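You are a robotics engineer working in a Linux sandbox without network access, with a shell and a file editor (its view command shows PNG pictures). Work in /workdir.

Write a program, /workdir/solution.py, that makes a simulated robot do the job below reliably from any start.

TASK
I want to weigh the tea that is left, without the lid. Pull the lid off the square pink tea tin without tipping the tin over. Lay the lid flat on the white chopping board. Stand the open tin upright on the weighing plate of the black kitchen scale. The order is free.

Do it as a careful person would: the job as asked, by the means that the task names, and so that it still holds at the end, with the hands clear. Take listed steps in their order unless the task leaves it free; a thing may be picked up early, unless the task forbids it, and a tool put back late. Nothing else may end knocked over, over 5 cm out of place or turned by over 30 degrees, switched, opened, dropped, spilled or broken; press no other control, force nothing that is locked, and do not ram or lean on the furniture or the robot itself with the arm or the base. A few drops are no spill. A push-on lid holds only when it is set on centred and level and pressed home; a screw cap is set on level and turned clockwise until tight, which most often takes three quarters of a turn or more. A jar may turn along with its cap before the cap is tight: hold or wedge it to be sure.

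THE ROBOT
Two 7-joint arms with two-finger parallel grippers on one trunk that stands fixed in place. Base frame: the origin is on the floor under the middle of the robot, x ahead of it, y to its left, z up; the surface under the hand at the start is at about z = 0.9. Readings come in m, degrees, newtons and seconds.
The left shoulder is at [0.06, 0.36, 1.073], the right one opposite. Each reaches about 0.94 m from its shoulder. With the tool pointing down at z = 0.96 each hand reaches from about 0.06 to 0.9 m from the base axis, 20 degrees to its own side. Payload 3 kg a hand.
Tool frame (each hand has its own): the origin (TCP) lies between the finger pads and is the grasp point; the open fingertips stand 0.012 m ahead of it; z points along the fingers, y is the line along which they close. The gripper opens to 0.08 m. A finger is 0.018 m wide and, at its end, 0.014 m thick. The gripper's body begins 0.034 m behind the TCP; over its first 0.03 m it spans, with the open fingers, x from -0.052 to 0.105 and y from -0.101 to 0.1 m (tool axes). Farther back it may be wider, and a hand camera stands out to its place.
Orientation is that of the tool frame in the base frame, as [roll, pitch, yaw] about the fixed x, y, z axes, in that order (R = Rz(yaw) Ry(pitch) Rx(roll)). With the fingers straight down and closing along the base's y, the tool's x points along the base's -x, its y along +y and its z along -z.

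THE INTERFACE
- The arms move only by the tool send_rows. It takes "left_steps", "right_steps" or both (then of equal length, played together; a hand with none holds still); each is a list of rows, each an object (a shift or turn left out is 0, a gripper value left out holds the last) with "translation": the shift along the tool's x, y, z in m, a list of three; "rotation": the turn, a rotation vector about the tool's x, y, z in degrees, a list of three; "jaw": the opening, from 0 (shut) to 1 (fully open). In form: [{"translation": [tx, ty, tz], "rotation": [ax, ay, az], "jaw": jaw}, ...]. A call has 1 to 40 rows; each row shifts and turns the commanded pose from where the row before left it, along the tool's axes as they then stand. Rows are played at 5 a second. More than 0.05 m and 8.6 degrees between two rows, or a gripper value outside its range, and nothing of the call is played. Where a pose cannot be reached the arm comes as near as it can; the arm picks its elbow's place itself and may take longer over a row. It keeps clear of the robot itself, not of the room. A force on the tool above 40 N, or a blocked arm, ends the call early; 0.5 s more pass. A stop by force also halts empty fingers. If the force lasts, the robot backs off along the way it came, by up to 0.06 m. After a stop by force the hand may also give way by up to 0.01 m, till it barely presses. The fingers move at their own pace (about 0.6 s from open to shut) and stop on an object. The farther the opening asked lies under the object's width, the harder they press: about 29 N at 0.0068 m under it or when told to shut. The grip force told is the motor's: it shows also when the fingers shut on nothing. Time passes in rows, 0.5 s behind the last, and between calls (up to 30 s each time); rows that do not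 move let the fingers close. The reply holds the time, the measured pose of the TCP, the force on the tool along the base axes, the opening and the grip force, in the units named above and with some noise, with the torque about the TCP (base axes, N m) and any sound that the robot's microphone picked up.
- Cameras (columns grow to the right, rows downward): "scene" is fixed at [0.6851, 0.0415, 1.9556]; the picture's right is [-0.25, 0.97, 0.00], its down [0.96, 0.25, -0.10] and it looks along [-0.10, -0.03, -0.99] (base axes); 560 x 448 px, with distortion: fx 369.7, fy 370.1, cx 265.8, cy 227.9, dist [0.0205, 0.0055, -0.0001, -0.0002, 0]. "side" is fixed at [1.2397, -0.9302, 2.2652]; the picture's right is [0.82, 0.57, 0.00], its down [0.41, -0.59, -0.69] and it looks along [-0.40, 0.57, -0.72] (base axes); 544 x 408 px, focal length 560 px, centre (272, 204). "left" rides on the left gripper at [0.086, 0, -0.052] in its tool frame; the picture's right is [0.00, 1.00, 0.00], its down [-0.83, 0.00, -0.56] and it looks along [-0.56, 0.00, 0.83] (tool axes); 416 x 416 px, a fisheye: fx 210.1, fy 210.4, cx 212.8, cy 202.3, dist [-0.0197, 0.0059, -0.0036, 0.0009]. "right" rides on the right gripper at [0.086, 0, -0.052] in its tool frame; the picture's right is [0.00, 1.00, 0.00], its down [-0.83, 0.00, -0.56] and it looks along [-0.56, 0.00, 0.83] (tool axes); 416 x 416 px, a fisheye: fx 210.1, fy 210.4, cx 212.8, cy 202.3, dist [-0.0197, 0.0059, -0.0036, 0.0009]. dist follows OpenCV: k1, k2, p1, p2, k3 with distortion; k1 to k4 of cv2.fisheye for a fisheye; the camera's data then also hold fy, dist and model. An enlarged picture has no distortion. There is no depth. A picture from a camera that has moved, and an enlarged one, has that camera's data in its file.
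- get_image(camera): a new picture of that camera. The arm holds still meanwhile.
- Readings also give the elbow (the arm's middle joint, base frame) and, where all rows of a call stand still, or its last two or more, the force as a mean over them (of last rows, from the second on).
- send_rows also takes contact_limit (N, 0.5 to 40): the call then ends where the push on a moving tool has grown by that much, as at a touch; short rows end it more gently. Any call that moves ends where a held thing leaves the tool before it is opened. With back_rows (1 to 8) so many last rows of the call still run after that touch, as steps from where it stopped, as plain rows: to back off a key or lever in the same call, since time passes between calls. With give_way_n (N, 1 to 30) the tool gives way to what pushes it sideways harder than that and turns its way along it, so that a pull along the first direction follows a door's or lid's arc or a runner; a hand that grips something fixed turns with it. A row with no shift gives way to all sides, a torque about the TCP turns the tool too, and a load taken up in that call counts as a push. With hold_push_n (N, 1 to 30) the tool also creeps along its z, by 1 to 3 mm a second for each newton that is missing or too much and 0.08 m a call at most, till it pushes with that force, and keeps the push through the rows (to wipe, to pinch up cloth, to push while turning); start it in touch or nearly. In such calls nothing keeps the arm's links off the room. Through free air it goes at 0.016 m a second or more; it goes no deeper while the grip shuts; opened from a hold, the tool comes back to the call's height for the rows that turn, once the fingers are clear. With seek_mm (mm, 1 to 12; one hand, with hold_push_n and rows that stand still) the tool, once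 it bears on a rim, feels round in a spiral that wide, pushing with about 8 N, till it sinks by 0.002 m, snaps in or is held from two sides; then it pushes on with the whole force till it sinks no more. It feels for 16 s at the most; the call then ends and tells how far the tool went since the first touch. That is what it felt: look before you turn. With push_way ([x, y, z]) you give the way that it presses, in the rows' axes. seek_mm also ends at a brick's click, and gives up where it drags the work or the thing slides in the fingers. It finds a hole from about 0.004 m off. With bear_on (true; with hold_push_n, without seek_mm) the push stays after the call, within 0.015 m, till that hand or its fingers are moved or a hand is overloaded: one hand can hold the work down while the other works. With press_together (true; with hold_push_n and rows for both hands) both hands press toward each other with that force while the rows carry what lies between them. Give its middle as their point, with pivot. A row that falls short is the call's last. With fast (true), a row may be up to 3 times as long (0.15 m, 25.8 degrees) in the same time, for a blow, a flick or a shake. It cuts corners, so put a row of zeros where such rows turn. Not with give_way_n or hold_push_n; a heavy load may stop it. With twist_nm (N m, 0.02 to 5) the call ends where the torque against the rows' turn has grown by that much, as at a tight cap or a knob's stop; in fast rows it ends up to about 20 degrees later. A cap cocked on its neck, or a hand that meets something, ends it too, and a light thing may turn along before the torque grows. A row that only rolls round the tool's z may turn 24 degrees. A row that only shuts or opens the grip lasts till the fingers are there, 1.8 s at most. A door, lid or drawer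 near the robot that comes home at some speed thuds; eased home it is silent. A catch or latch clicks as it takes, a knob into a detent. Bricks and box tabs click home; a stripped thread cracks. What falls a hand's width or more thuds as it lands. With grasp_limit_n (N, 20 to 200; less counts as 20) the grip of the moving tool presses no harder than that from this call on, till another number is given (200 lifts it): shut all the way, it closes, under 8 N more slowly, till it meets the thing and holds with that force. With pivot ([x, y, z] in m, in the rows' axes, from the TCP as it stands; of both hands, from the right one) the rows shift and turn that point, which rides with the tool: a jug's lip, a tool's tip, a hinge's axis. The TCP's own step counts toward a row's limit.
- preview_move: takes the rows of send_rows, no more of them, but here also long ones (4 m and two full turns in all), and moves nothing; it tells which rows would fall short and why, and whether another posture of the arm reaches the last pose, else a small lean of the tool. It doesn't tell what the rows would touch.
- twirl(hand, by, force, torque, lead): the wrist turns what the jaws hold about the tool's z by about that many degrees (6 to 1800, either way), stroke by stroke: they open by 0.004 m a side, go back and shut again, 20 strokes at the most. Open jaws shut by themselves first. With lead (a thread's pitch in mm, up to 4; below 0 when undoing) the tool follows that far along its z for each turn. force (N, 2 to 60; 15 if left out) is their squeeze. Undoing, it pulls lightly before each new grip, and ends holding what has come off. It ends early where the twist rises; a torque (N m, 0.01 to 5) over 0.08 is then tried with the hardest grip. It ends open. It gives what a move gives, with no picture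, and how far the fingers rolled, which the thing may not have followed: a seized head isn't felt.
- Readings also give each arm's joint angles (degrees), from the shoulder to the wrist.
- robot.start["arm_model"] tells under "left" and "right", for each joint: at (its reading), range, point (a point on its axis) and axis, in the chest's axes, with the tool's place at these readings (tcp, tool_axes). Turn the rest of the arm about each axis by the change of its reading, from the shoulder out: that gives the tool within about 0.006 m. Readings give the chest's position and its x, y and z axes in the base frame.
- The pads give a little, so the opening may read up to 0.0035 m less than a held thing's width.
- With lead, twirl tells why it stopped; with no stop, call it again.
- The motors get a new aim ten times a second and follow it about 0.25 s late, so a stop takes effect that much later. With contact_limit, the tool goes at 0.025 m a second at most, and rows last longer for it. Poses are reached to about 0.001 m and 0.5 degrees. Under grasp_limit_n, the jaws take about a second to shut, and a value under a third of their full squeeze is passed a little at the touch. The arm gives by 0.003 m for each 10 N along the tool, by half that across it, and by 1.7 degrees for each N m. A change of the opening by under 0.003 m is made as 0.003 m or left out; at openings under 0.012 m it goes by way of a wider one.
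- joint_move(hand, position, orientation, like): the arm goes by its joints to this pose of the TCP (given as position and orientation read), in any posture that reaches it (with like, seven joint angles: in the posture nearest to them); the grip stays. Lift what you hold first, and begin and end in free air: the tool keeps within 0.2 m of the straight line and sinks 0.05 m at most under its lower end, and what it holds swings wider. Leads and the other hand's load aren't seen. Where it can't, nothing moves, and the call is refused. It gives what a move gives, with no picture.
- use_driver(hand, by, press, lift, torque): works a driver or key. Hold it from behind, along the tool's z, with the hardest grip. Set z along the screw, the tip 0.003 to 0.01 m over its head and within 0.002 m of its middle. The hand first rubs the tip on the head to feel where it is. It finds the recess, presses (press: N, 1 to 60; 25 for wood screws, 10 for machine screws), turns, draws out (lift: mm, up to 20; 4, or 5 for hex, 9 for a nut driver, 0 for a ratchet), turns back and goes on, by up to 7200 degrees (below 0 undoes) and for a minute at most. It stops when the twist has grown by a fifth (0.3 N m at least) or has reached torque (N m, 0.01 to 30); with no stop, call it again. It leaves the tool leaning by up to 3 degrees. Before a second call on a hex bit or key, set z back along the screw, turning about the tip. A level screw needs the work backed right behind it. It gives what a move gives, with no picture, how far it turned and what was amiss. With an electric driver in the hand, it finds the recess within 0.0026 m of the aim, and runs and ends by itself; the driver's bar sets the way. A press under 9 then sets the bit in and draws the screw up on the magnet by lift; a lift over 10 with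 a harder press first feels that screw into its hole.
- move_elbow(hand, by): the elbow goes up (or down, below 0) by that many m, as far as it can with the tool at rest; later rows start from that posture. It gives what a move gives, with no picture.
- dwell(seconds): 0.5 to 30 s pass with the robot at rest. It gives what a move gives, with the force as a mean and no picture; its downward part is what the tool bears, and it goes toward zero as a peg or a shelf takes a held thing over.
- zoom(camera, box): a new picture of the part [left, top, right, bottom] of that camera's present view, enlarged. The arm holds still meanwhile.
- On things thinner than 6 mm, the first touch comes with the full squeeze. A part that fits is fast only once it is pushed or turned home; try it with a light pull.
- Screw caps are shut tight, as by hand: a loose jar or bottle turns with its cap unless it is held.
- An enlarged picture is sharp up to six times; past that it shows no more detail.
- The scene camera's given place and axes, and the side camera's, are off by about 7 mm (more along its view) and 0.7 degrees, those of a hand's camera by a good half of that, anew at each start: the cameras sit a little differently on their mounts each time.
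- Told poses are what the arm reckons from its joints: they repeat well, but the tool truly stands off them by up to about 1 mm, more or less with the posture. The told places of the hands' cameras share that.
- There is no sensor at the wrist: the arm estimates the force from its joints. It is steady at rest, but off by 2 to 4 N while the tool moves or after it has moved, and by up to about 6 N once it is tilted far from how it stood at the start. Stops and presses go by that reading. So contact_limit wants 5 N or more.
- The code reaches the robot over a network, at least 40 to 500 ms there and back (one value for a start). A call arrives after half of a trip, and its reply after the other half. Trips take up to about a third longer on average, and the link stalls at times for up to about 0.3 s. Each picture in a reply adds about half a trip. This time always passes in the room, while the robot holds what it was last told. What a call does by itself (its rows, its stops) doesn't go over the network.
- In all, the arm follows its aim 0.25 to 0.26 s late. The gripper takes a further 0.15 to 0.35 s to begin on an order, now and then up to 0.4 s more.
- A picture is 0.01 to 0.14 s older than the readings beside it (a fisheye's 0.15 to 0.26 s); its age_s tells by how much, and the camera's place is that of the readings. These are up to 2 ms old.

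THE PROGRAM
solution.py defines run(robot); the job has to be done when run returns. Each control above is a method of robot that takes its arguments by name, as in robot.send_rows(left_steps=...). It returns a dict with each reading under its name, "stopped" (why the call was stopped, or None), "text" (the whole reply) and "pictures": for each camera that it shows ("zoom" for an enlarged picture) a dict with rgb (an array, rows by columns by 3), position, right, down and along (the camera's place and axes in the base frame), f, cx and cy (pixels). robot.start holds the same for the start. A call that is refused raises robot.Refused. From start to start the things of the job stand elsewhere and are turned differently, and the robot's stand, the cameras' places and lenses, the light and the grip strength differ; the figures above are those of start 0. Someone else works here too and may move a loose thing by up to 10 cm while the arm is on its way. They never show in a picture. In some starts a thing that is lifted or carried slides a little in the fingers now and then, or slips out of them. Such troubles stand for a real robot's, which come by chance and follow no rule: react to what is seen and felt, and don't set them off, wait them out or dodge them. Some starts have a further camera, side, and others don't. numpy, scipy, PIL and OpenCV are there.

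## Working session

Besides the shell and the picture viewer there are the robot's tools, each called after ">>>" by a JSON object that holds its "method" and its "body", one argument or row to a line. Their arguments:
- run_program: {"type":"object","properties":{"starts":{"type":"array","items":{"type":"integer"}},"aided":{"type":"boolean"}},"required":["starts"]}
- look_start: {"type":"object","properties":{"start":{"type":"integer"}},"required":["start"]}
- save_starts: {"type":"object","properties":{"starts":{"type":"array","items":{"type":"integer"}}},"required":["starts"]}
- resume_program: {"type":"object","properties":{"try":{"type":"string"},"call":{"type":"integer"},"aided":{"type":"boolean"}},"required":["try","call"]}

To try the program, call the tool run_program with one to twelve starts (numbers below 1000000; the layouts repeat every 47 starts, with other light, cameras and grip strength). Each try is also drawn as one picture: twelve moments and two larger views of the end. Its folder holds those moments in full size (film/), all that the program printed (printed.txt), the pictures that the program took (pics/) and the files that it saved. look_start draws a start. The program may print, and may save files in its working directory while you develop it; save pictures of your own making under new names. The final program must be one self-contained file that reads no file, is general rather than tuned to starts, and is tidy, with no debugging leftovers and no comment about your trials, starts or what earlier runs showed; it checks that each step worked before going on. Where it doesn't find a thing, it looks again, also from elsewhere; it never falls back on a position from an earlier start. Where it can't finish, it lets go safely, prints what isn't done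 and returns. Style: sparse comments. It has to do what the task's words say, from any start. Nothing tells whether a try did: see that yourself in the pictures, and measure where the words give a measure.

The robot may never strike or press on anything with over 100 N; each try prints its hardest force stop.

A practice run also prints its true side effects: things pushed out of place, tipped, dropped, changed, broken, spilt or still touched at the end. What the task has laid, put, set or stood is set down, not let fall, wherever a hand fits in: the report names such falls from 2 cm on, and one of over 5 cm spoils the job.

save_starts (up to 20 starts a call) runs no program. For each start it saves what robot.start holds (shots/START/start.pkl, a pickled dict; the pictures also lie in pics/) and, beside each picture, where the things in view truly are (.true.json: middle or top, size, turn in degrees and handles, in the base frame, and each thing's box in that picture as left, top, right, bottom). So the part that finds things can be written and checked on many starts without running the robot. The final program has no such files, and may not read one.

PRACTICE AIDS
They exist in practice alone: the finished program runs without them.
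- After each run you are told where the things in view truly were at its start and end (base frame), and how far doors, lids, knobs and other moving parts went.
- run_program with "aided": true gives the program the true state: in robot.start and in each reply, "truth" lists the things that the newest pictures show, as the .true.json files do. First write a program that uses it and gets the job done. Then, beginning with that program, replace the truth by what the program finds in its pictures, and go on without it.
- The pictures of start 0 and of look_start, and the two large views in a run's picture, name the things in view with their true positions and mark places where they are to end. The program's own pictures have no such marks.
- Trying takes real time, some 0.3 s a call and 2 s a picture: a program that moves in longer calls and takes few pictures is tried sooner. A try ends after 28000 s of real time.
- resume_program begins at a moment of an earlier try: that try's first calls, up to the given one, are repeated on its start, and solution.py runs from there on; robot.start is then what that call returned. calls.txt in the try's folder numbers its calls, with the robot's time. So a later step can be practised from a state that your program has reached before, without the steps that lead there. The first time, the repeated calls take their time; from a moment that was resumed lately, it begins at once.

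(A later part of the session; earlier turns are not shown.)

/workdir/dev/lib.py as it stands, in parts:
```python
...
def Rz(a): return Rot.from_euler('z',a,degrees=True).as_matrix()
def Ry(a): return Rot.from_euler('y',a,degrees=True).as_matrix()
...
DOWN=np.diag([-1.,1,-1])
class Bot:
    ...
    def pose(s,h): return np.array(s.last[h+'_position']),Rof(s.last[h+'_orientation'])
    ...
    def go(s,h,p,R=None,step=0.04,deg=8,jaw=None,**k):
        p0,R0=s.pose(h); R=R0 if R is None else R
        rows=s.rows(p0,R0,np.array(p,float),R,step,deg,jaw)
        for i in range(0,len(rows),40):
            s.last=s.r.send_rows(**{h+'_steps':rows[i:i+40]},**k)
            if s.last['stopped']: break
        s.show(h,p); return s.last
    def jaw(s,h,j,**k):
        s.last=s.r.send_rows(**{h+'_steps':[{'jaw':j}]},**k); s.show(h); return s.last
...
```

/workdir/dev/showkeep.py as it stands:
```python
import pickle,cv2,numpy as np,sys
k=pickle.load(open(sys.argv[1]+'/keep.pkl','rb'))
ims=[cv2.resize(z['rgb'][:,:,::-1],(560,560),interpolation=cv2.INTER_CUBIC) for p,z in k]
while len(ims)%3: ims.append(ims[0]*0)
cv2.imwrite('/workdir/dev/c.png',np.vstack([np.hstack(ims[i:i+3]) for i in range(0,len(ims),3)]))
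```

>>> {"method": "run_program", "body": {
  "starts": [0],
  "aided": true
}}

```text
start 0: the program ran to its end; ended at 26 s after 25 calls; force stops 0; side effects: none; picture: runs/003_start0/film.png
truly, at the start (base frame, m): tea tin middle [0.524, -0.225, 0.956], turned 109.0 degrees; lid middle [0.524, -0.225, 1.007], turned 109.0 degrees; chopping board top [0.584, 0.138, 0.912], turned -79.0 degrees; kitchen scale pan top [0.908, 0.201, 0.918], turned -86.0 degrees; chopping board middle [0.584, 0.138, 0.906], turned -79.0 degrees; kitchen scale tare button middle [0.808, 0.139, 0.919], slid to -0.0 (shut 0.0, open 0.002); deep china bowl middle [0.818, -0.212, 0.926], turned -90.0 degrees; spoon middle [0.782, -0.465, 0.909], turned 85.0 degrees; glass sugar bowl middle [0.87, -0.338, 0.926], turned -90.0 degrees; teaspoon middle [0.818, -0.115, 0.907], turned -10.0 degrees
truly, at the end (base frame, m): tea tin middle [0.525, -0.226, 0.956], turned 110.0 degrees; lid middle [0.525, -0.226, 1.007], turned 110.0 degrees; chopping board top [0.584, 0.138, 0.912], turned -79.0 degrees; kitchen scale pan top [0.908, 0.201, 0.918], turned -86.0 degrees; chopping board middle [0.584, 0.138, 0.906], turned -79.0 degrees; deep china bowl middle [0.818, -0.212, 0.926], turned -90.0 degrees; teaspoon middle [0.818, -0.115, 0.907], turned -10.0 degrees; spoon middle [0.782, -0.465, 0.909], turned 85.0 degrees; glass sugar bowl middle [0.87, -0.338, 0.926], turned -90.0 degrees; kitchen scale tare button middle [0.808, 0.139, 0.919], slid to -0.0 (shut 0.0, open 0.002); top counter drawer middle [0.732, -0.4, 0.771], slid to 0.0 (shut 0.0, open 0.475); smoked glass bowl middle [0.939, -0.208, 0.926], turned -90.0 degrees
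truly, parts that move: kitchen scale tare button slides from 0 (shut) to 2 (open) mm: -0 at the start, -0 to -0 on the way, -0 at the end; top counter drawer slides from 0 (shut) to 475 (open) mm: 0 at the start, 0 to 0 on the way, 0 at the end
49, 1.0255] [179.8, 0.1, -160.7] F [3.3, -1.7, 5.2] M [0.22, 0.3, -0.1] w 0.0799 0.0 q [9.6, -7.9, 6.5, 134.8, 1.3, 53.0, -4.1] stop stopped in row 5 (right hand): the force on the tool changed by as much as was asked; the commanded pose now lies on the row's line, as far along as the tool got
[('tea tin', [0.524, -0.225, 0.956], 110.0, 0), ('lid', [0.524, -0.225, 1.007], 110.0, 0)]
[('tea tin', [0.524, -0.225, 0.956], 110.0, 0), ('lid', [0.524, -0.225, 1.007], 110.0, 0)]
right None -> [0.5238, -0.2252, 1.0256] [179.8, 0.1, -160.7] F [3.6, -2.1, 4.8] M [0.21, 0.33, -0.07] w 0.0769 28.8 q [9.6, -8.0, 6.5, 134.8, 1.3, 53.0, -4.1] stop None
right None -> [0.5238, -0.2252, 1.0256] [179.8, 0.1, -160.7] F [3.6, -2.1, 4.8] M [0.22, 0.34, -0.06] w 0.0769 29.0 q [9.6, -8.0, 6.5, 134.8, 1.3, 53.0, -4.1] stop None
[('tea tin', [0.524, -0.225, 0.956], 110.0, 0), ('lid', [0.524, -0.225, 1.007], 110.0, 0)]
right [0.524, -0.225, 1.02] -> [0.5244, -0.2244, 1.0256] [179.8, 0.2, -161.1] F [0.0, -3.6, 16.7] M [0.21, 0.45, -0.08] w 0.0769 28.7 q [9.5, -7.8, 6.6, 134.8, 1.3, 52.8, -3.6] stop None
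right None -> [0.5245, -0.2243, 1.0256] [179.8, 0.2, -161.2] F [0.6, -3.3, 16.2] M [0.23, 0.44, -0.1] w 0.0769 29.0 q [9.5, -7.8, 6.6, 134.8, 1.3, 52.8, -3.6] stop None
[('tea tin', [0.524, -0.225, 0.956], 109.0, 0), ('lid', [0.524, -0.225, 1.007], 109.0, 0)]
right [0.524, -0.225, 1.03] -> [0.5243, -0.2245, 1.0256] [179.9, 0.0, -161.2] F [4.6, -0.7, 7.5] M [0.43, 0.33, -0.13] w 0.0769 28.8 q [9.5, -7.8, 6.6, 134.7, 1.2, 53.1, -3.5] stop None
right None -> [0.5243, -0.2246, 1.0256] [179.9, -0.1, -161.2] F [4.4, -0.9, 7.6] M [0.41, 0.35, -0.11] w 0.0769 29.1 q [9.5, -7.8, 6.6, 134.7, 1.2, 53.2, -3.5] stop None
[('tea tin', [0.524, -0.225, 0.956], 109.0, 0), ('lid', [0.524, -0.225, 1.007], 109.0, 0)]
right [0.524, -0.225, 1.01] -> [0.5245, -0.2247, 1.0256] [179.9, -0.1, -161.2] F [3.7, -2.9, 4.1] M [0.21, 0.35, -0.08] w 0.0769 29.3 q [9.5, -7.7, 6.6, 134.6, 1.3, 53.2, -3.5] stop stopped in row 3 (right hand): the force on the tool changed by as much as was asked; the commanded pose now lies on the row's line, as far along as the tool got
right None -> [0.5247, -0.2258, 1.0257] [-179.6, -0.1, -160.7] F [3.4, -2.6, 4.6] M [0.17, 0.39, -0.03] w 0.0799 0.1 q [9.5, -7.7, 6.6, 134.6, 0.7, 53.3, -3.6] stop None
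right [0.524, -0.225, 1.067] -> [0.5236, -0.2255, 1.0671] [179.9, 0.0, -161.2] F [3.1, 0.3, 2.6] M [-0.03, 0.39, -0.1] w 0.0799 0.0 q [9.5, -10.8, 6.4, 131.4, 1.5, 59.4, -3.8] stop None
```

```bash
cd /workdir; cat runs/003_start0/printed.txt; python3 dev/showkeep.py runs/003_start0
```

```text
right [0.524, -0.225, 1.067] -> [0.5237, -0.2243, 1.0673] [-179.9, -0.1, -161.1] F [3.0, -1.4, 2.7] M [0.11, 0.31, -0.11] w 0.0799 0.0 q [9.6, -10.7, 6.5, 131.2, 1.3, 59.5, -3.6] stop None
right [0.524, -0.225, 1.032] -> [0.5238, -0.2254, 1.0321] [-179.9, 0.1, -161.1] F [2.6, -3.3, 3.6] M [0.31, 0.33, -0.11] w 0.0799 0.0 q [9.5, -8.5, 6.6, 134.4, 1.1, 53.9, -3.6] stop None
right [0.524, -0.225, 1.032] -> [0.5239, -0.2256, 1.0317] [-179.9, 0.1, -161.1] F [2.6, -3.4, 4.2] M [0.32, 0.29, -0.14] w 0.0799 0.0 q [9.5, -8.4, 6.5, 134.4, 1.1, 53.9, -3.6] stop None
[('tea tin', [0.524, -0.225, 0.956], 109.0, 0), ('lid', [0.524, -0.225, 1.007], 109.0, 0)]
right [0.524, -0.225, 1.01] -> [0.5237, -0.2249, 1.0255] [179.8, 0.1, -160.7] F [3.3, -1.7, 5.2] M [0.22, 0.3, -0.1] w 0.0799 0.0 q [9.6, -7.9, 6.5, 134.8, 1.3, 53.0, -4.1] stop stopped in row 5 (right hand): the force on the tool changed by as much as was asked; the commanded pose now lies on the row's line, as far along as the tool got
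[('tea tin', [0.524, -0.225, 0.956], 110.0, 0), ('lid', [0.524, -0.225, 1.007], 110.0, 0)]
[('tea tin', [0.524, -0.225, 0.956], 110.0, 0), ('lid', [0.524, -0.225, 1.007], 110.0, 0)]
right None -> [0.5238, -0.2252, 1.0256] [179.8, 0.1, -160.7] F [3.6, -2.1, 4.8] M [0.21, 0.33, -0.07] w 0.0769 28.8 q [9.6, -8.0, 6.5, 134.8, 1.3, 53.0, -4.1] stop None
right None -> [0.5238, -0.2252, 1.0256] [179.8, 0.1, -160.7] F [3.6, -2.1, 4.8] M [0.22, 0.34, -0.06] w 0.0769 29.0 q [9.6, -8.0, 6.5, 134.8, 1.3, 53.0, -4.1] stop None
[('tea tin', [0.524, -0.225, 0.956], 110.0, 0), ('lid', [0.524, -0.225, 1.007], 110.0, 0)]
right [0.524, -0.225, 1.02] -> [0.5244, -0.2244, 1.0256] [179.8, 0.2, -161.1] F [0.0, -3.6, 16.7] M [0.21, 0.45, -0.08] w 0.0769 28.7 q [9.5, -7.8, 6.6, 134.8, 1.3, 52.8, -3.6] stop None
right None -> [0.5245, -0.2243, 1.0256] [179.8, 0.2, -161.2] F [0.6, -3.3, 16.2] M [0.23, 0.44, -0.1] w 0.0769 29.0 q [9.5, -7.8, 6.6, 134.8, 1.3, 52.8, -3.6] stop None
[('tea tin', [0.524, -0.225, 0.956], 109.0, 0), ('lid', [0.524, -0.225, 1.007], 109.0, 0)]
right [0.524, -0.225, 1.03] -> [0.5243, -0.2245, 1.0256] [179.9, 0.0, -161.2] F [4.6, -0.7, 7.5] M [0.43, 0.33, -0.13] w 0.0769 28.8 q [9.5, -7.8, 6.6, 134.7, 1.2, 53.1, -3.5] stop None
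right None -> [0.5243, -0.2246, 1.0256] [179.9, -0.1, -161.2] F [4.4, -0.9, 7.6] M [0.41, 0.35, -0.11] w 0.0769 29.1 q [9.5, -7.8, 6.6, 134.7, 1.2, 53.2, -3.5] stop None
[('tea tin', [0.524, -0.225, 0.956], 109.0, 0), ('lid', [0.524, -0.225, 1.007], 109.0, 0)]
right [0.524, -0.225, 1.01] -> [0.5245, -0.2247, 1.0256] [179.9, -0.1, -161.2] F [3.7, -2.9, 4.1] M [0.21, 0.35, -0.08] w 0.0769 29.3 q [9.5, -7.7, 6.6, 134.6, 1.3, 53.2, -3.5] stop stopped in row 3 (right hand): the force on the tool changed by as much as was asked; the commanded pose now lies on the row's line, as far along as the tool got
right None -> [0.5247, -0.2258, 1.0257] [-179.6, -0.1, -160.7] F [3.4, -2.6, 4.6] M [0.17, 0.39, -0.03] w 0.0799 0.1 q [9.5, -7.7, 6.6, 134.6, 0.7, 53.3, -3.6] stop None
right [0.524, -0.225, 1.067] -> [0.5236, -0.2255, 1.0671] [179.9, 0.0, -161.2] F [3.1, 0.3, 2.6] M [-0.03, 0.39, -0.1] w 0.0799 0.0 q [9.5, -10.8, 6.4, 131.4, 1.5, 59.4, -3.8] stop None
```

View /workdir/dev/c.png

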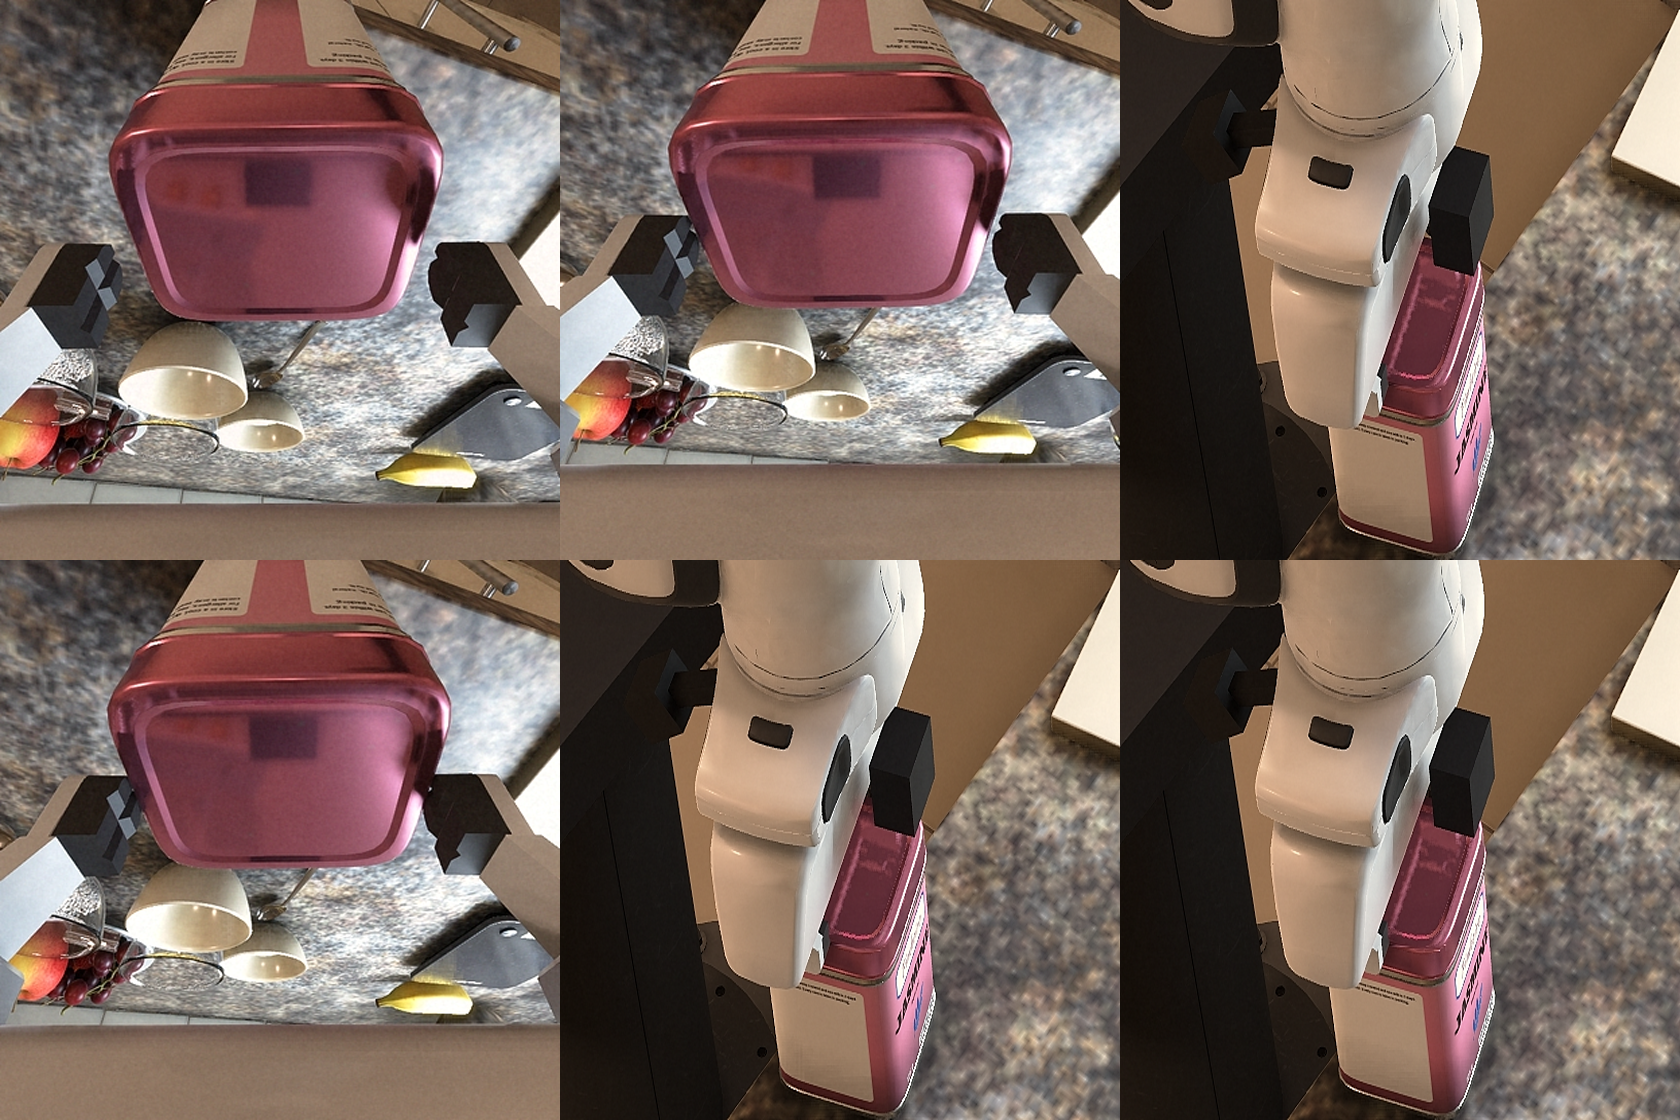

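```bash
cd /workdir; cat > dev/e3.py <<'E'
def run(robot):
    b=Bot(robot); b.show=lambda *a:None
    tr=robot.start['truth']
    lid=[t for t in tr if t['name']=='lid'][0]
    c=np.array(lid['centre']); yaw=(lid['yaw']+45)%90-45+0.4
    Y=Rz(yaw); R=Y@DOWN
    def probe(dx,dy,lim=6,R=R,jaw=None):
        p=c+Y@[dx,dy,0]
        b.go('right',p+[0,0,0.028],R,step=0.02,jaw=jaw)
        b.go('right',p+[0,0,0.028],R)
        b.last=robot.dwell(seconds=0.5); f0=np.array(b.last['right_force']); m0=np.array(b.last['right_moment'])
        p0=b.pose('right')[0]
        r=b.go('right',p0+[0,0,-0.02],R,step=0.001,contact_limit=lim)
        q=b.pose('right')[0]
        t=robot.get_image(camera='right')['truth']
        print(dx,dy,lim,'at',np.round(Y.T@(q-c),4),'z',q[2],'dF',np.round(Y.T@(r['right_force']-f0),1),'dM',np.round(Y.T@(r['right_moment']-m0),2),bool(r['stopped']),r['right_grip_width'],[(x['centre'],x['yaw']) for x in t if x['name']=='lid'])
        b.go('right',[q[0],q[1],c[2]+0.028],R,step=0.01)
    b.go('right',c+[0,0,0.06],R)
    for dy in (0,0.001,-0.001,0.002,-0.002,0.003,-0.003,0.006): probe(0,dy)
    for dx in (0.02,0.03,0.035,0.04,0.044): probe(dx,0)
    probe(0,0,15); probe(0,0,25); probe(0,0,35)
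    b.go('right',c+[0,0,0.06],R)
E
cat dev/lib.py dev/e3.py > solution.py
```

```text
(no output)
```

>>> {"method": "run_program", "body": {
  "starts": [0],
  "aided": true
}}

```text
start 0: the program ran to its end; ended at 134 s after 98 calls; force stops 0; side effects: none; picture: runs/004_start0/film.png
truly, at the start (base frame, m): tea tin middle [0.524, -0.225, 0.956], turned 109.0 degrees; lid middle [0.524, -0.225, 1.007], turned 109.0 degrees; chopping board top [0.584, 0.138, 0.912], turned -79.0 degrees; kitchen scale pan top [0.908, 0.201, 0.918], turned -86.0 degrees; chopping board middle [0.584, 0.138, 0.906], turned -79.0 degrees; kitchen scale tare button middle [0.808, 0.139, 0.919], slid to -0.0 (shut 0.0, open 0.002); deep china bowl middle [0.818, -0.212, 0.926], turned -90.0 degrees; spoon middle [0.782, -0.465, 0.909], turned 85.0 degrees; glass sugar bowl middle [0.87, -0.338, 0.926], turned -90.0 degrees; teaspoon middle [0.818, -0.115, 0.907], turned -10.0 degrees
truly, at the end (base frame, m): tea tin middle [0.525, -0.224, 0.956], turned 109.0 degrees; lid middle [0.525, -0.224, 1.007], turned 109.0 degrees; chopping board top [0.584, 0.138, 0.912], turned -79.0 degrees; kitchen scale pan top [0.908, 0.201, 0.918], turned -86.0 degrees; chopping board middle [0.584, 0.138, 0.906], turned -79.0 degrees; deep china bowl middle [0.818, -0.212, 0.926], turned -90.0 degrees; teaspoon middle [0.818, -0.115, 0.907], turned -10.0 degrees; spoon middle [0.782, -0.465, 0.909], turned 85.0 degrees; glass sugar bowl middle [0.87, -0.338, 0.926], turned -90.0 degrees; kitchen scale tare button middle [0.808, 0.139, 0.919], slid to -0.0 (shut 0.0, open 0.002); top counter drawer middle [0.732, -0.4, 0.771], slid to 0.0 (shut 0.0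, open 0.475); smoked glass bowl middle [0.939, -0.208, 0.926], turned -90.0 degrees
truly, parts that move: kitchen scale tare button slides from 0 (shut) to 2 (open) mm: -0 at the start, -0 to -0 on the way, -0 at the end; top counter drawer slides from 0 (shut) to 475 (open) mm: 0 at the start, 0 to 0 on the way, 0 at the end
0 0 6 at [ 0.     -0.0005  0.0183] z 1.0253 dF [0.6 0.6 1. ] dM [-0.08  0.04  0.22] True 0.0799 [([0.524, -0.225, 1.007], 110.0)]
0 0.001 6 at [-0.      0.0005  0.0183] z 1.0253 dF [0.2 1.4 3.2] dM [-0.04  0.21  0.36] True 0.0799 [([0.524, -0.225, 1.007], 110.0)]
0 -0.001 6 at [-0.0001 -0.0017  0.0213] z 1.0283 dF [ 0.7 -0.5  1.7] dM [0.11 0.06 0.16] True 0.0799 [([0.524, -0.225, 1.007], 109.0)]
0 0.002 6 at [-0.      0.0027  0.0211] z 1.0281 dF [-1.1  0.1  1.1] dM [-0.03 -0.05  0.24] True 0.0799 [([0.524, -0.225, 1.007], 110.0)]
0 -0.002 6 at [ 0.0005 -0.0018  0.0213] z 1.0283 dF [-0.3 -0.8  1.8] dM [ 0.26 -0.03  0.11] True 0.0799 [([0.524, -0.225, 1.007], 109.0)]
0 0.003 6 at [0.0006 0.0031 0.0213] z 1.0283 dF [0.4 0.8 1.5] dM [-0.06  0.16  0.  ] True 0.0799 [([0.524, -0.225, 1.007], 109.0)]
0 -0.003 6 at [ 0.0003 -0.0027  0.0211] z 1.0281 dF [ 0.4 -0.8  2. ] dM [ 0.08 -0.09  0.13] True 0.0799 [([0.524, -0.225, 1.007], 109.0)]
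0 0.006 6 at [0.0003 0.0058 0.0213] z 1.0283 dF [1.3 1.1 2.3] dM [-0.19  0.15  0.09] True 0.0799 [([0.524, -0.225, 1.007], 109.0)]
0.02 0 6 at [0.0207 0.0003 0.0186] z 1.0256 dF [ 1.8 -1.1 -0.1] dM [ 0.12  0.22 -0.01] True 0.0799 [([0.524, -0.225, 1.007], 109.0)]
0.03 0 6 at [0.0302 0.0006 0.0184] z 1.0254 dF [0.2 0.5 1. ] dM [0.02 0.09 0.03] True 0.0799 [([0.524, -0.225, 1.007], 109.0)]
0.035 0 6 at [ 0.0352 -0.0002  0.0067] z 1.0137 dF [2.8 1.7 0.7] dM [-0.14  0.22  0.08] False 0.0799 [([0.524, -0.225, 1.007], 109.0)]
0.04 0 6 at [ 0.0395 -0.0003  0.007 ] z 1.014 dF [ 1.3  0.4 -0.1] dM [-0.07  0.05  0.21] False 0.0799 [([0.524, -0.225, 1.007], 109.0)]
0.044 0 6 at [ 0.0445 -0.0002  0.0072] z 1.0142 dF [0.9 1.1 1.7] dM [0.08 0.13 0.15] False 0.0799 [([0.524, -0.225, 1.007], 109.0)]
0 0 15 at [ 0.0002 -0.0001  0.0182] z 1.0252 dF [0.1 0.3 1.6] dM [-0.12 -0.07 -0.03] True 0.0799 [([0.524, -0.225, 1.007], 109.0)]
0 0 25 at [-0.0003  0.0003  0.0185] z 1.0255 dF [-0.9  0.5  2.2] dM [-0.02  0.05  0.01] True 0.0799 [([0.524, -0.225, 1.007], 109.0)]
0 0 35 at [0.0002 0.     0.0182] z 1.0252 dF [-5.6 -0.7 23.1] dM [-0.08 -0.1   0.04] False 0.0799 [([0.525, -0.224, 1.007], 109.0)]
```

```bash
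cd /workdir; cat $(ls -d runs/* | tail -1)/printed.txt
```

```text
0 0 6 at [ 0.     -0.0005  0.0183] z 1.0253 dF [0.6 0.6 1. ] dM [-0.08  0.04  0.22] True 0.0799 [([0.524, -0.225, 1.007], 110.0)]
0 0.001 6 at [-0.      0.0005  0.0183] z 1.0253 dF [0.2 1.4 3.2] dM [-0.04  0.21  0.36] True 0.0799 [([0.524, -0.225, 1.007], 110.0)]
0 -0.001 6 at [-0.0001 -0.0017  0.0213] z 1.0283 dF [ 0.7 -0.5  1.7] dM [0.11 0.06 0.16] True 0.0799 [([0.524, -0.225, 1.007], 109.0)]
0 0.002 6 at [-0.      0.0027  0.0211] z 1.0281 dF [-1.1  0.1  1.1] dM [-0.03 -0.05  0.24] True 0.0799 [([0.524, -0.225, 1.007], 110.0)]
0 -0.002 6 at [ 0.0005 -0.0018  0.0213] z 1.0283 dF [-0.3 -0.8  1.8] dM [ 0.26 -0.03  0.11] True 0.0799 [([0.524, -0.225, 1.007], 109.0)]
0 0.003 6 at [0.0006 0.0031 0.0213] z 1.0283 dF [0.4 0.8 1.5] dM [-0.06  0.16  0.  ] True 0.0799 [([0.524, -0.225, 1.007], 109.0)]
0 -0.003 6 at [ 0.0003 -0.0027  0.0211] z 1.0281 dF [ 0.4 -0.8  2. ] dM [ 0.08 -0.09  0.13] True 0.0799 [([0.524, -0.225, 1.007], 109.0)]
0 0.006 6 at [0.0003 0.0058 0.0213] z 1.0283 dF [1.3 1.1 2.3] dM [-0.19  0.15  0.09] True 0.0799 [([0.524, -0.225, 1.007], 109.0)]
0.02 0 6 at [0.0207 0.0003 0.0186] z 1.0256 dF [ 1.8 -1.1 -0.1] dM [ 0.12  0.22 -0.01] True 0.0799 [([0.524, -0.225, 1.007], 109.0)]
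0.03 0 6 at [0.0302 0.0006 0.0184] z 1.0254 dF [0.2 0.5 1. ] dM [0.02 0.09 0.03] True 0.0799 [([0.524, -0.225, 1.007], 109.0)]
0.035 0 6 at [ 0.0352 -0.0002  0.0067] z 1.0137 dF [2.8 1.7 0.7] dM [-0.14  0.22  0.08] False 0.0799 [([0.524, -0.225, 1.007], 109.0)]
0.04 0 6 at [ 0.0395 -0.0003  0.007 ] z 1.014 dF [ 1.3  0.4 -0.1] dM [-0.07  0.05  0.21] False 0.0799 [([0.524, -0.225, 1.007], 109.0)]
0.044 0 6 at [ 0.0445 -0.0002  0.0072] z 1.0142 dF [0.9 1.1 1.7] dM [0.08 0.13 0.15] False 0.0799 [([0.524, -0.225, 1.007], 109.0)]
0 0 15 at [ 0.0002 -0.0001  0.0182] z 1.0252 dF [0.1 0.3 1.6] dM [-0.12 -0.07 -0.03] True 0.0799 [([0.524, -0.225, 1.007], 109.0)]
0 0 25 at [-0.0003  0.0003  0.0185] z 1.0255 dF [-0.9  0.5  2.2] dM [-0.02  0.05  0.01] True 0.0799 [([0.524, -0.225, 1.007], 109.0)]
0 0 35 at [0.0002 0.     0.0182] z 1.0252 dF [-5.6 -0.7 23.1] dM [-0.08 -0.1   0.04] False 0.0799 [([0.525, -0.224, 1.007], 109.0)]
```

```bash
cd /workdir; cat > dev/e4.py <<'E'
def run(robot):
    b=Bot(robot); b.show=lambda *a:None
    def state():
        t=robot.get_image(camera='right')['truth']
        return [x for x in t if x['name']=='lid'][0],[x for x in t if x['name']=='tea tin'][0]
    def fmt(s): return [(x['centre'],x['yaw'],x['tilt']) for x in s]
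    lid=[t for t in robot.start['truth'] if t['name']=='lid'][0]
    b.go('right',np.array(lid['centre'])+[0,0,0.06],Rz((lid['yaw']+45)%90-45)@DOWN)
    for dx in (0,0.032,0.034,0.036,0.038,0.040,0.043):
        lid,tin=state()
        c=np.array(lid['centre']); yaw=(lid['yaw']+45)%90-45
        Y=Rz(yaw); R=Y@DOWN
        p=c+Y@[dx,0,0]
        b.go('right',p+[0,0,0.028],R,step=0.02)
        b.go('right',p+[0,0,0.028],R)
        p0=b.pose('right')[0]
        r=b.go('right',p0+[0,0,-0.022],R,step=0.002,contact_limit=7)
        q=b.pose('right')[0]
        b.jaw('right',0); b.last=r=robot.dwell(seconds=1); f0=np.array(r['right_force'])
        print(dx,'at',np.round(Y.T@(q-c),4),'z',q[2],'w',r['right_grip_width'],r['right_finger_force'],fmt(state()))
        q=b.pose('right')[0]
        b.go('right',q+[0,0,0.012],R,step=0.002); b.last=r=robot.dwell(seconds=2)
        print('   lifted',r['right_position'],'w',r['right_grip_width'],np.array(r['right_force'])-f0,fmt(state()))
        b.go('right',q,R,step=0.002,contact_limit=7)
        b.jaw('right',1)
        b.go('right',q+[0,0,0.03],R,step=0.005)
E
cat dev/lib.py dev/e4.py > solution.py
```

```text
(no output)
```

>>> {"method": "run_program", "body": {
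  "starts": [0],
  "aided": true
}}

```text
start 0: the program ran to its end; ended at 137 s after 92 calls; force stops 0; side effects: none; picture: runs/005_start0/film.png
truly, at the start (base frame, m): tea tin middle [0.524, -0.225, 0.956], turned 109.0 degrees; lid middle [0.524, -0.225, 1.007], turned 109.0 degrees; chopping board top [0.584, 0.138, 0.912], turned -79.0 degrees; kitchen scale pan top [0.908, 0.201, 0.918], turned -86.0 degrees; chopping board middle [0.584, 0.138, 0.906], turned -79.0 degrees; kitchen scale tare button middle [0.808, 0.139, 0.919], slid to -0.0 (shut 0.0, open 0.002); deep china bowl middle [0.818, -0.212, 0.926], turned -90.0 degrees; spoon middle [0.782, -0.465, 0.909], turned 85.0 degrees; glass sugar bowl middle [0.87, -0.338, 0.926], turned -90.0 degrees; teaspoon middle [0.818, -0.115, 0.907], turned -10.0 degrees
truly, at the end (base frame, m): tea tin middle [0.604, -0.196, 0.956], turned 112.0 degrees; lid middle [0.604, -0.196, 1.007], turned 112.0 degrees; chopping board top [0.584, 0.138, 0.912], turned -79.0 degrees; kitchen scale pan top [0.908, 0.201, 0.918], turned -86.0 degrees; deep china bowl middle [0.818, -0.212, 0.926], turned -90.0 degrees; chopping board middle [0.584, 0.138, 0.906], turned -79.0 degrees; teaspoon middle [0.818, -0.115, 0.907], turned -10.0 degrees; glass sugar bowl middle [0.87, -0.338, 0.926], turned -90.0 degrees; spoon middle [0.782, -0.465, 0.909], turned 85.0 degrees; smoked glass bowl middle [0.939, -0.208, 0.926], turned -90.0 degrees; top counter drawer middle [0.732, -0.4, 0.771], slid to 0.0 (shut 0.0, open 0.475); cream china bowl middle [0.945, -0.106, 0.919], turned -90.0 degrees; saffron box lid middle [0.947, -0.299, 0.93], turned -92.0 degrees; saffron box middle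 [0.946, -0.298, 0.925], turned -92.0 degrees; kitchen scale tare button middle [0.808, 0.139, 0.919], slid to -0.0 (shut 0.0, open 0.002); grape middle [0.979, -0.262, 0.927], turned -90.0 degrees
truly, parts that move: kitchen scale tare button slides from 0 (shut) to 2 (open) mm: -0 at the start, -0 to -0 on the way, -0 at the end; top counter drawer slides from 0 (shut) to 475 (open) mm: 0 at the start, 0 to 0 on the way, 0 at the end
0 at [0.     0.     0.0184] z 1.0254 w 0.0769 29.0 [([0.524, -0.225, 1.007], 110.0, 0), ([0.524, -0.225, 0.956], 110.0, 0)]
   lifted [0.5245, -0.2252, 1.0369] w 0.0769 [-0.2  0.3 -3.4] [([0.525, -0.225, 1.019], 109.0, 0), ([0.524, -0.225, 0.968], 109.0, 0)]
0.032 at [ 0.0318 -0.0003  0.0063] z 1.0133 w 0.0776 29.3 [([0.524, -0.226, 1.007], 110.0, 0), ([0.524, -0.226, 0.956], 110.0, 0)]
   lifted [0.5537, -0.2153, 1.0256] w 0.0776 [-1.9 -0.4 -5.3] [([0.524, -0.226, 1.019], 110.0, 0), ([0.524, -0.226, 0.969], 110.0, 0)]
0.034 at [ 0.0344 -0.0003  0.0064] z 1.0134 w 0.0765 28.7 [([0.524, -0.226, 1.007], 110.0, 0), ([0.524, -0.226, 0.956], 110.0, 0)]
   lifted [0.5563, -0.2143, 1.0253] w 0.0765 [ 2.  -0.9 -4.7] [([0.524, -0.226, 1.019], 110.0, 0), ([0.524, -0.226, 0.969], 110.0, 0)]
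0.036 at [ 0.036  -0.0002  0.006 ] z 1.013 w 0.0758 29.4 [([0.524, -0.226, 1.007], 110.0, 0), ([0.524, -0.226, 0.956], 110.0, 0)]
   lifted [0.5582, -0.2139, 1.0246] w 0.0756 [-0.6  0.2 -2.7] [([0.524, -0.226, 1.018], 110.0, 2), ([0.526, -0.226, 0.967], 110.0, 2)]
0.038 at [ 0.0378 -0.      0.006 ] z 1.013 w 0.0751 29.4 [([0.527, -0.225, 1.007], 109.0, 0), ([0.527, -0.225, 0.956], 109.0, 0)]
   lifted [0.5632, -0.212, 1.0251] w 0.0749 [ 0.9 -0.5 -3.1] [([0.527, -0.225, 1.014], 110.0, 10), ([0.535, -0.223, 0.964], 110.0, 10)]
0.04 at [0.0399 0.0001 0.0058] z 1.0128 w 0.0738 29.0 [([0.54, -0.219, 1.007], 108.0, 0), ([0.54, -0.219, 0.956], 108.0, 0)]
   lifted [0.5783, -0.207, 1.0254] w 0.0733 [ 0.3 -0.1 -2.9] [([0.539, -0.219, 1.012], 108.0, 12), ([0.549, -0.215, 0.963], 108.0, 12)]
0.043 at [0.0427 0.0006 0.0066] z 1.0136 w 0.0725 28.9 [([0.561, -0.214, 1.007], 114.0, 0), ([0.561, -0.214, 0.956], 114.0, 0)]
   lifted [0.6004, -0.1963, 1.0252] w 0.0722 [-1.   0.8 -4.2] [([0.56, -0.214, 1.012], 114.0, 11), ([0.569, -0.21, 0.962], 114.0, 11)]
```

```bash
cd /workdir; cat > dev/kin.py <<'E'
import sys; sys.path.insert(0,'dev')
from lib import *
from scipy.optimize import least_squares
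d=pickle.load(open('shots/0/start.pkl','rb'))
CH=np.array([0,0,1.073])
def fk(h,q):
    m=d['arm_model'][h]; R=np.eye(3); t=np.zeros(3); pts=[]
    for i in range(7):
        a=np.array(m['axis'][i]); a/=np.linalg.norm(a); p=np.array(m['point'][i])
        pts.append(R@p+t+CH)
        Q=Rot.from_rotvec(a*np.radians(q[i]-m['at'][i])).as_matrix()
        t=t+R@(p-Q@p); R=R@Q
    return R@m['tcp']+t+CH,R@np.array(m['tool_axes']).T,np.array(pts)
def ik(h,p,R,q0,q3=None):
    rg=np.array(d['arm_model'][h]['range'])
    def f(q):
        P,Q,_=fk(h,q)
        return np.r_[(P-p)*1000,Rot.from_matrix(Q@R.T).as_rotvec(degrees=True)*3,(q-q0)*0.003 if q3 is None else (q[2]-q3)]
    s=least_squares(f,np.clip(q0,rg[:,0]+1,rg[:,1]-1),bounds=(rg[:,0],rg[:,1]))
    return s.x,np.abs(s.fun[:6]).max()
def side(head,dip): return Rz(head)@Ry(-(90-dip))@Rz(180)@DOWN
if __name__=='__main__':
    print(np.round(side(0,10),2))
    for p,head in (((0.55,-0.2),-50),((0.55,-0.2),-70),((0.5,-0.15),-50),((0.48,-0.2),-55),((0.6,-0.2),-45),((0.6,0.1),-25),((0.8,0.25),-8),((0.9,0.15),-14)):
      for dip in (10,20,30):
        for q3 in (0,30):
            q,e=ik('left',np.r_[p,0.975],side(head,dip),np.array([45,30,q3,90,0,0,-170.]),q3)
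            pts=fk('left',q)[2]
            print(p,head,dip,q3,np.round(q),round(e,1),'elbow',np.round(pts[3],2),'wrist',np.round(pts[4],2))
E
python3 dev/kin.py
```

```text
[[ 0.17 -0.    0.98]
 [-0.   -1.    0.  ]
 [ 0.98 -0.   -0.17]]
(0.55, -0.2) -50 10 0 [  47.   37.    2.  111.   -3.  -33. -179.] 34.5 elbow [0.24 0.17 1.27] wrist [ 0.41 -0.04  0.99]
(0.55, -0.2) -50 10 30 [  22.   42.   30.  111.   -1.  -33. -200.] 30.3 elbow [0.29 0.22 1.26] wrist [ 0.41 -0.04  0.99]
(0.55, -0.2) -50 20 0 [  47.   37.    1.  112.   -3.  -33. -179.] 13.7 elbow [0.23 0.17 1.28] wrist [ 0.41 -0.03  0.99]
(0.55, -0.2) -50 20 30 [  26.   40.   28.  112.    8.  -33. -203.] 13.0 elbow [0.27 0.21 1.27] wrist [ 0.39 -0.05  1.  ]
(0.55, -0.2) -50 30 0 [  48.   35.   -0.  113.   -4.  -28. -178.] 0.0 elbow [0.23 0.18 1.29] wrist [ 0.41 -0.03  1.  ]
(0.55, -0.2) -50 30 30 [  28.   38.   28.  112.   17.  -29. -209.] 1.4 elbow [0.26 0.21 1.28] wrist [ 0.38 -0.06  1.01]
(0.55, -0.2) -70 10 0 [  15.   49.   28.  101.  -52.  -33. -168.] 26.5 elbow [0.33 0.25 1.22] wrist [0.5  0.01 0.97]
(0.55, -0.2) -70 10 30 [   3.   58.   44.  105.  -45.  -33. -189.] 10.4 elbow [0.36 0.29 1.19] wrist [0.47 0.01 0.94]
(0.55, -0.2) -70 20 0 [  27.   43.   12.  102.  -53.  -33. -155.] 13.8 elbow [0.3  0.22 1.25] wrist [0.51 0.02 0.99]
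(0.55, -0.2) -70 20 30 [  13.   48.   31.  107.  -42.  -33. -178.] 0.7 elbow [0.32 0.25 1.23] wrist [0.48 0.01 0.96]
(0.55, -0.2) -70 30 0 [  36.   41.    0.   97.  -67.  -32. -135.] 0.0 elbow [0.28 0.2  1.26] wrist [0.54 0.02 1.02]
(0.55, -0.2) -70 30 30 [  13.   44.   30.  105.  -54.  -21. -164.] 0.0 elbow [0.31 0.26 1.25] wrist [0.5  0.02 1.01]
(0.5, -0.15) -50 10 0 [  48.   26.    1.  127.   -2.  -33. -180.] 45.8 elbow [0.2  0.2  1.32] wrist [0.36 0.01 1.02]
(0.5, -0.15) -50 10 30 [  20.   30.   31.  127.   -1.  -33. -195.] 42.2 elbow [0.25 0.25 1.31] wrist [0.36 0.01 1.01]
(0.5, -0.15) -50 20 0 [  48.   26.    1.  128.   -2.  -33. -179.] 24.7 elbow [0.2  0.2  1.32] wrist [0.36 0.02 1.01]
(0.5, -0.15) -50 20 30 [  24.   29.   28.  128.    5.  -33. -197.] 22.5 elbow [0.24 0.24 1.31] wrist [0.35 0.01 1.02]
(0.5, -0.15) -50 30 0 [  49.   26.    0.  129.   -2.  -33. -179.] 3.6 elbow [0.2  0.2  1.32] wrist [0.36 0.02 1.01]
(0.5, -0.15) -50 30 30 [  25.   29.   29.  128.   14.  -33. -202.] 4.6 elbow [0.24 0.23 1.32] wrist [ 0.34 -0.    1.02]
(0.48, -0.2) -55 10 0 [  49.   30.    3.  121.   -5.  -33. -179.] 44.7 elbow [0.21 0.18 1.3 ] wrist [ 0.36 -0.02  1.01]
(0.48, -0.2) -55 10 30 [  23.   35.   32.  121.   -3.  -33. -197.] 40.0 elbow [0.26 0.23 1.29] wrist [ 0.36 -0.03  1.  ]
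(0.48, -0.2) -55 20 0 [  51.   30.    1.  122.   -5.  -33. -178.] 22.3 elbow [0.2  0.18 1.31] wrist [ 0.36 -0.02  1.  ]
(0.48, -0.2) -55 20 30 [  28.   33.   29.  122.    4.  -33. -198.] 19.8 elbow [0.25 0.22 1.3 ] wrist [ 0.34 -0.03  1.01]
(0.48, -0.2) -55 30 0 [  52.   30.    0.  123.   -5.  -33. -177.] 0.0 elbow [0.2  0.18 1.31] wrist [ 0.36 -0.01  1.  ]
(0.48, -0.2) -55 30 30 [  29.   33.   30.  122.   14.  -33. -205.] 0.8 elbow [0.24 0.21 1.3 ] wrist [ 0.32 -0.04  1.01]
(0.6, -0.2) -45 10 0 [  48.   43.   -1.  102.    3.  -33. -181.] 25.9 elbow [0.25 0.16 1.25] wrist [ 0.45 -0.05  0.98]
(0.6, -0.2) -45 10 30 [  26.   47.   27.  102.    5.  -33. -203.] 26.8 elbow [0.3  0.21 1.24] wrist [ 0.44 -0.06  0.98]
(0.6, -0.2) -45 20 0 [  47.   42.   -0.  104.    3.  -33. -181.] 6.9 elbow [0.25 0.16 1.25] wrist [ 0.44 -0.04  0.98]
(0.6, -0.2) -45 20 30 [  27.   45.   27.  103.   15.  -33. -209.] 9.6 elbow [0.29 0.2  1.24] wrist [ 0.42 -0.07  0.99]
(0.6, -0.2) -45 30 0 [  47.   39.   -0.  105.    4.  -24. -183.] 0.0 elbow [0.24 0.17 1.27] wrist [ 0.44 -0.05  1.  ]
(0.6, -0.2) -45 30 30 [  31.   42.   23.  104.   20.  -27. -209.] 4.4 elbow [0.27 0.2  1.26] wrist [ 0.42 -0.07  1.01]
(0.6, 0.1) -25 10 0 [  27.   15.   -1.  142.    2.  -33. -181.] 64.8 elbow [0.21 0.29 1.36] wrist [0.41 0.19 1.04]
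(0.6, 0.1) -25 10 30 [  -3.   17.   29.  142.    2.  -33. -189.] 65.1 elbow [0.22 0.33 1.35] wrist [0.41 0.19 1.04]
(0.6, 0.1) -25 20 0 [  27.   15.   -0.  142.    2.  -33. -181.] 39.9 elbow [0.21 0.29 1.36] wrist [0.41 0.19 1.03]
(0.6, 0.1) -25 20 30 [  -1.   17.   28.  142.    6.  -33. -191.] 40.9 elbow [0.22 0.32 1.35] wrist [0.4  0.18 1.03]
(0.6, 0.1) -25 30 0 [  26.   16.   -0.  143.    2.  -33. -181.] 15.0 elbow [0.21 0.29 1.35] wrist [0.4  0.19 1.03]
(0.6, 0.1) -25 30 30 [   0.   17.   29.  143.   11.  -33. -194.] 16.4 elbow [0.22 0.32 1.35] wrist [0.4  0.18 1.03]
(0.8, 0.25) -8 10 0 [   9.   38.   -1.  110.    1.  -33. -180.] 43.7 elbow [0.32 0.32 1.27] wrist [0.59 0.28 0.99]
(0.8, 0.25) -8 10 30 [ -15.   42.   28.  110.    3.  -33. -200.] 42.5 elbow [0.33 0.39 1.26] wrist [0.59 0.27 0.99]
(0.8, 0.25) -8 20 0 [   9.   37.   -0.  111.    1.  -33. -181.] 16.8 elbow [0.31 0.32 1.27] wrist [0.58 0.28 0.99]
(0.8, 0.25) -8 20 30 [ -12.   40.   27.  111.   12.  -33. -205.] 18.2 elbow [0.32 0.38 1.27] wrist [0.58 0.25 1.  ]
(0.8, 0.25) -8 30 0 [   9.   35.   -0.  112.    1.  -28. -181.] 0.0 elbow [0.31 0.32 1.28] wrist [0.58 0.28 1.  ]
(0.8, 0.25) -8 30 30 [ -10.   38.   26.  111.   19.  -30. -209.] 2.4 elbow [0.32 0.37 1.27] wrist [0.58 0.24 1.01]
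(0.9, 0.15) -14 10 0 [  14.   63.   -0.   72.    0.  -33. -180.] 5.7 elbow [0.37 0.28 1.15] wrist [0.69 0.2  0.93]
(0.9, 0.15) -14 10 30 [  -1.   66.   29.   72.    4.  -33. -209.] 5.8 elbow [0.38 0.32 1.14] wrist [0.68 0.17 0.94]
(0.9, 0.15) -14 20 0 [  14.   57.    0.   78.    0.  -25. -180.] 0.0 elbow [0.36 0.28 1.17] wrist [0.68 0.2  0.96]
(0.9, 0.15) -14 20 30 [   2.   60.   23.   77.   12.  -26. -209.] 3.7 elbow [0.37 0.32 1.17] wrist [0.68 0.17 0.97]
(0.9, 0.15) -14 30 0 [  14.   53.    0.   79.    0.  -12. -180.] 0.0 elbow [0.35 0.29 1.2 ] wrist [0.68 0.2  1.  ]
(0.9, 0.15) -14 30 30 [   5.   54.   17.   79.   18.  -14. -209.] 7.9 elbow [0.36 0.31 1.19] wrist [0.68 0.17 1.01]
```

```bash
cd /workdir; cat > dev/k2.py <<'E'
from kin import *
rng=np.random.default_rng(0)
for p,heads in (((0.55,-0.2),(-75,-90,-105)),((0.5,-0.15),(-90,)),((0.65,0.1),(-60,)),((0.808,0.251),(-40,-60)),((0.908,0.151),(-30,-40,-50))):
  for head in heads:
    for dip in (5,20):
        for q3 in (-30,0,30):
          for q5 in (-120,):
            q,e=ik('left',np.r_[p,0.975],side(head,dip),np.array([30,30,q3,90,q5,20,-60.]),q3)
            pts=fk('left',q)[2]
            print(p,head,dip,q3,np.round(q).astype(int),round(e,1),'elbow',np.round(pts[3],2),'wrist',np.round(pts[4],2))
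E
cd dev; cd ..; PYTHONPATH=dev python3 dev/k2.py
```

```text
Traceback (most recent call last):
  File "/workdir/dev/k2.py", line 1, in <module>
    from kin import *
  File "/workdir/dev/kin.py", line 2, in <module>
    from lib import *
  File "/workdir/dev/lib.py", line 1, in <module>
    import numpy as np, cv2, pickle
ModuleNotFoundError: No module named 'cv2'
```

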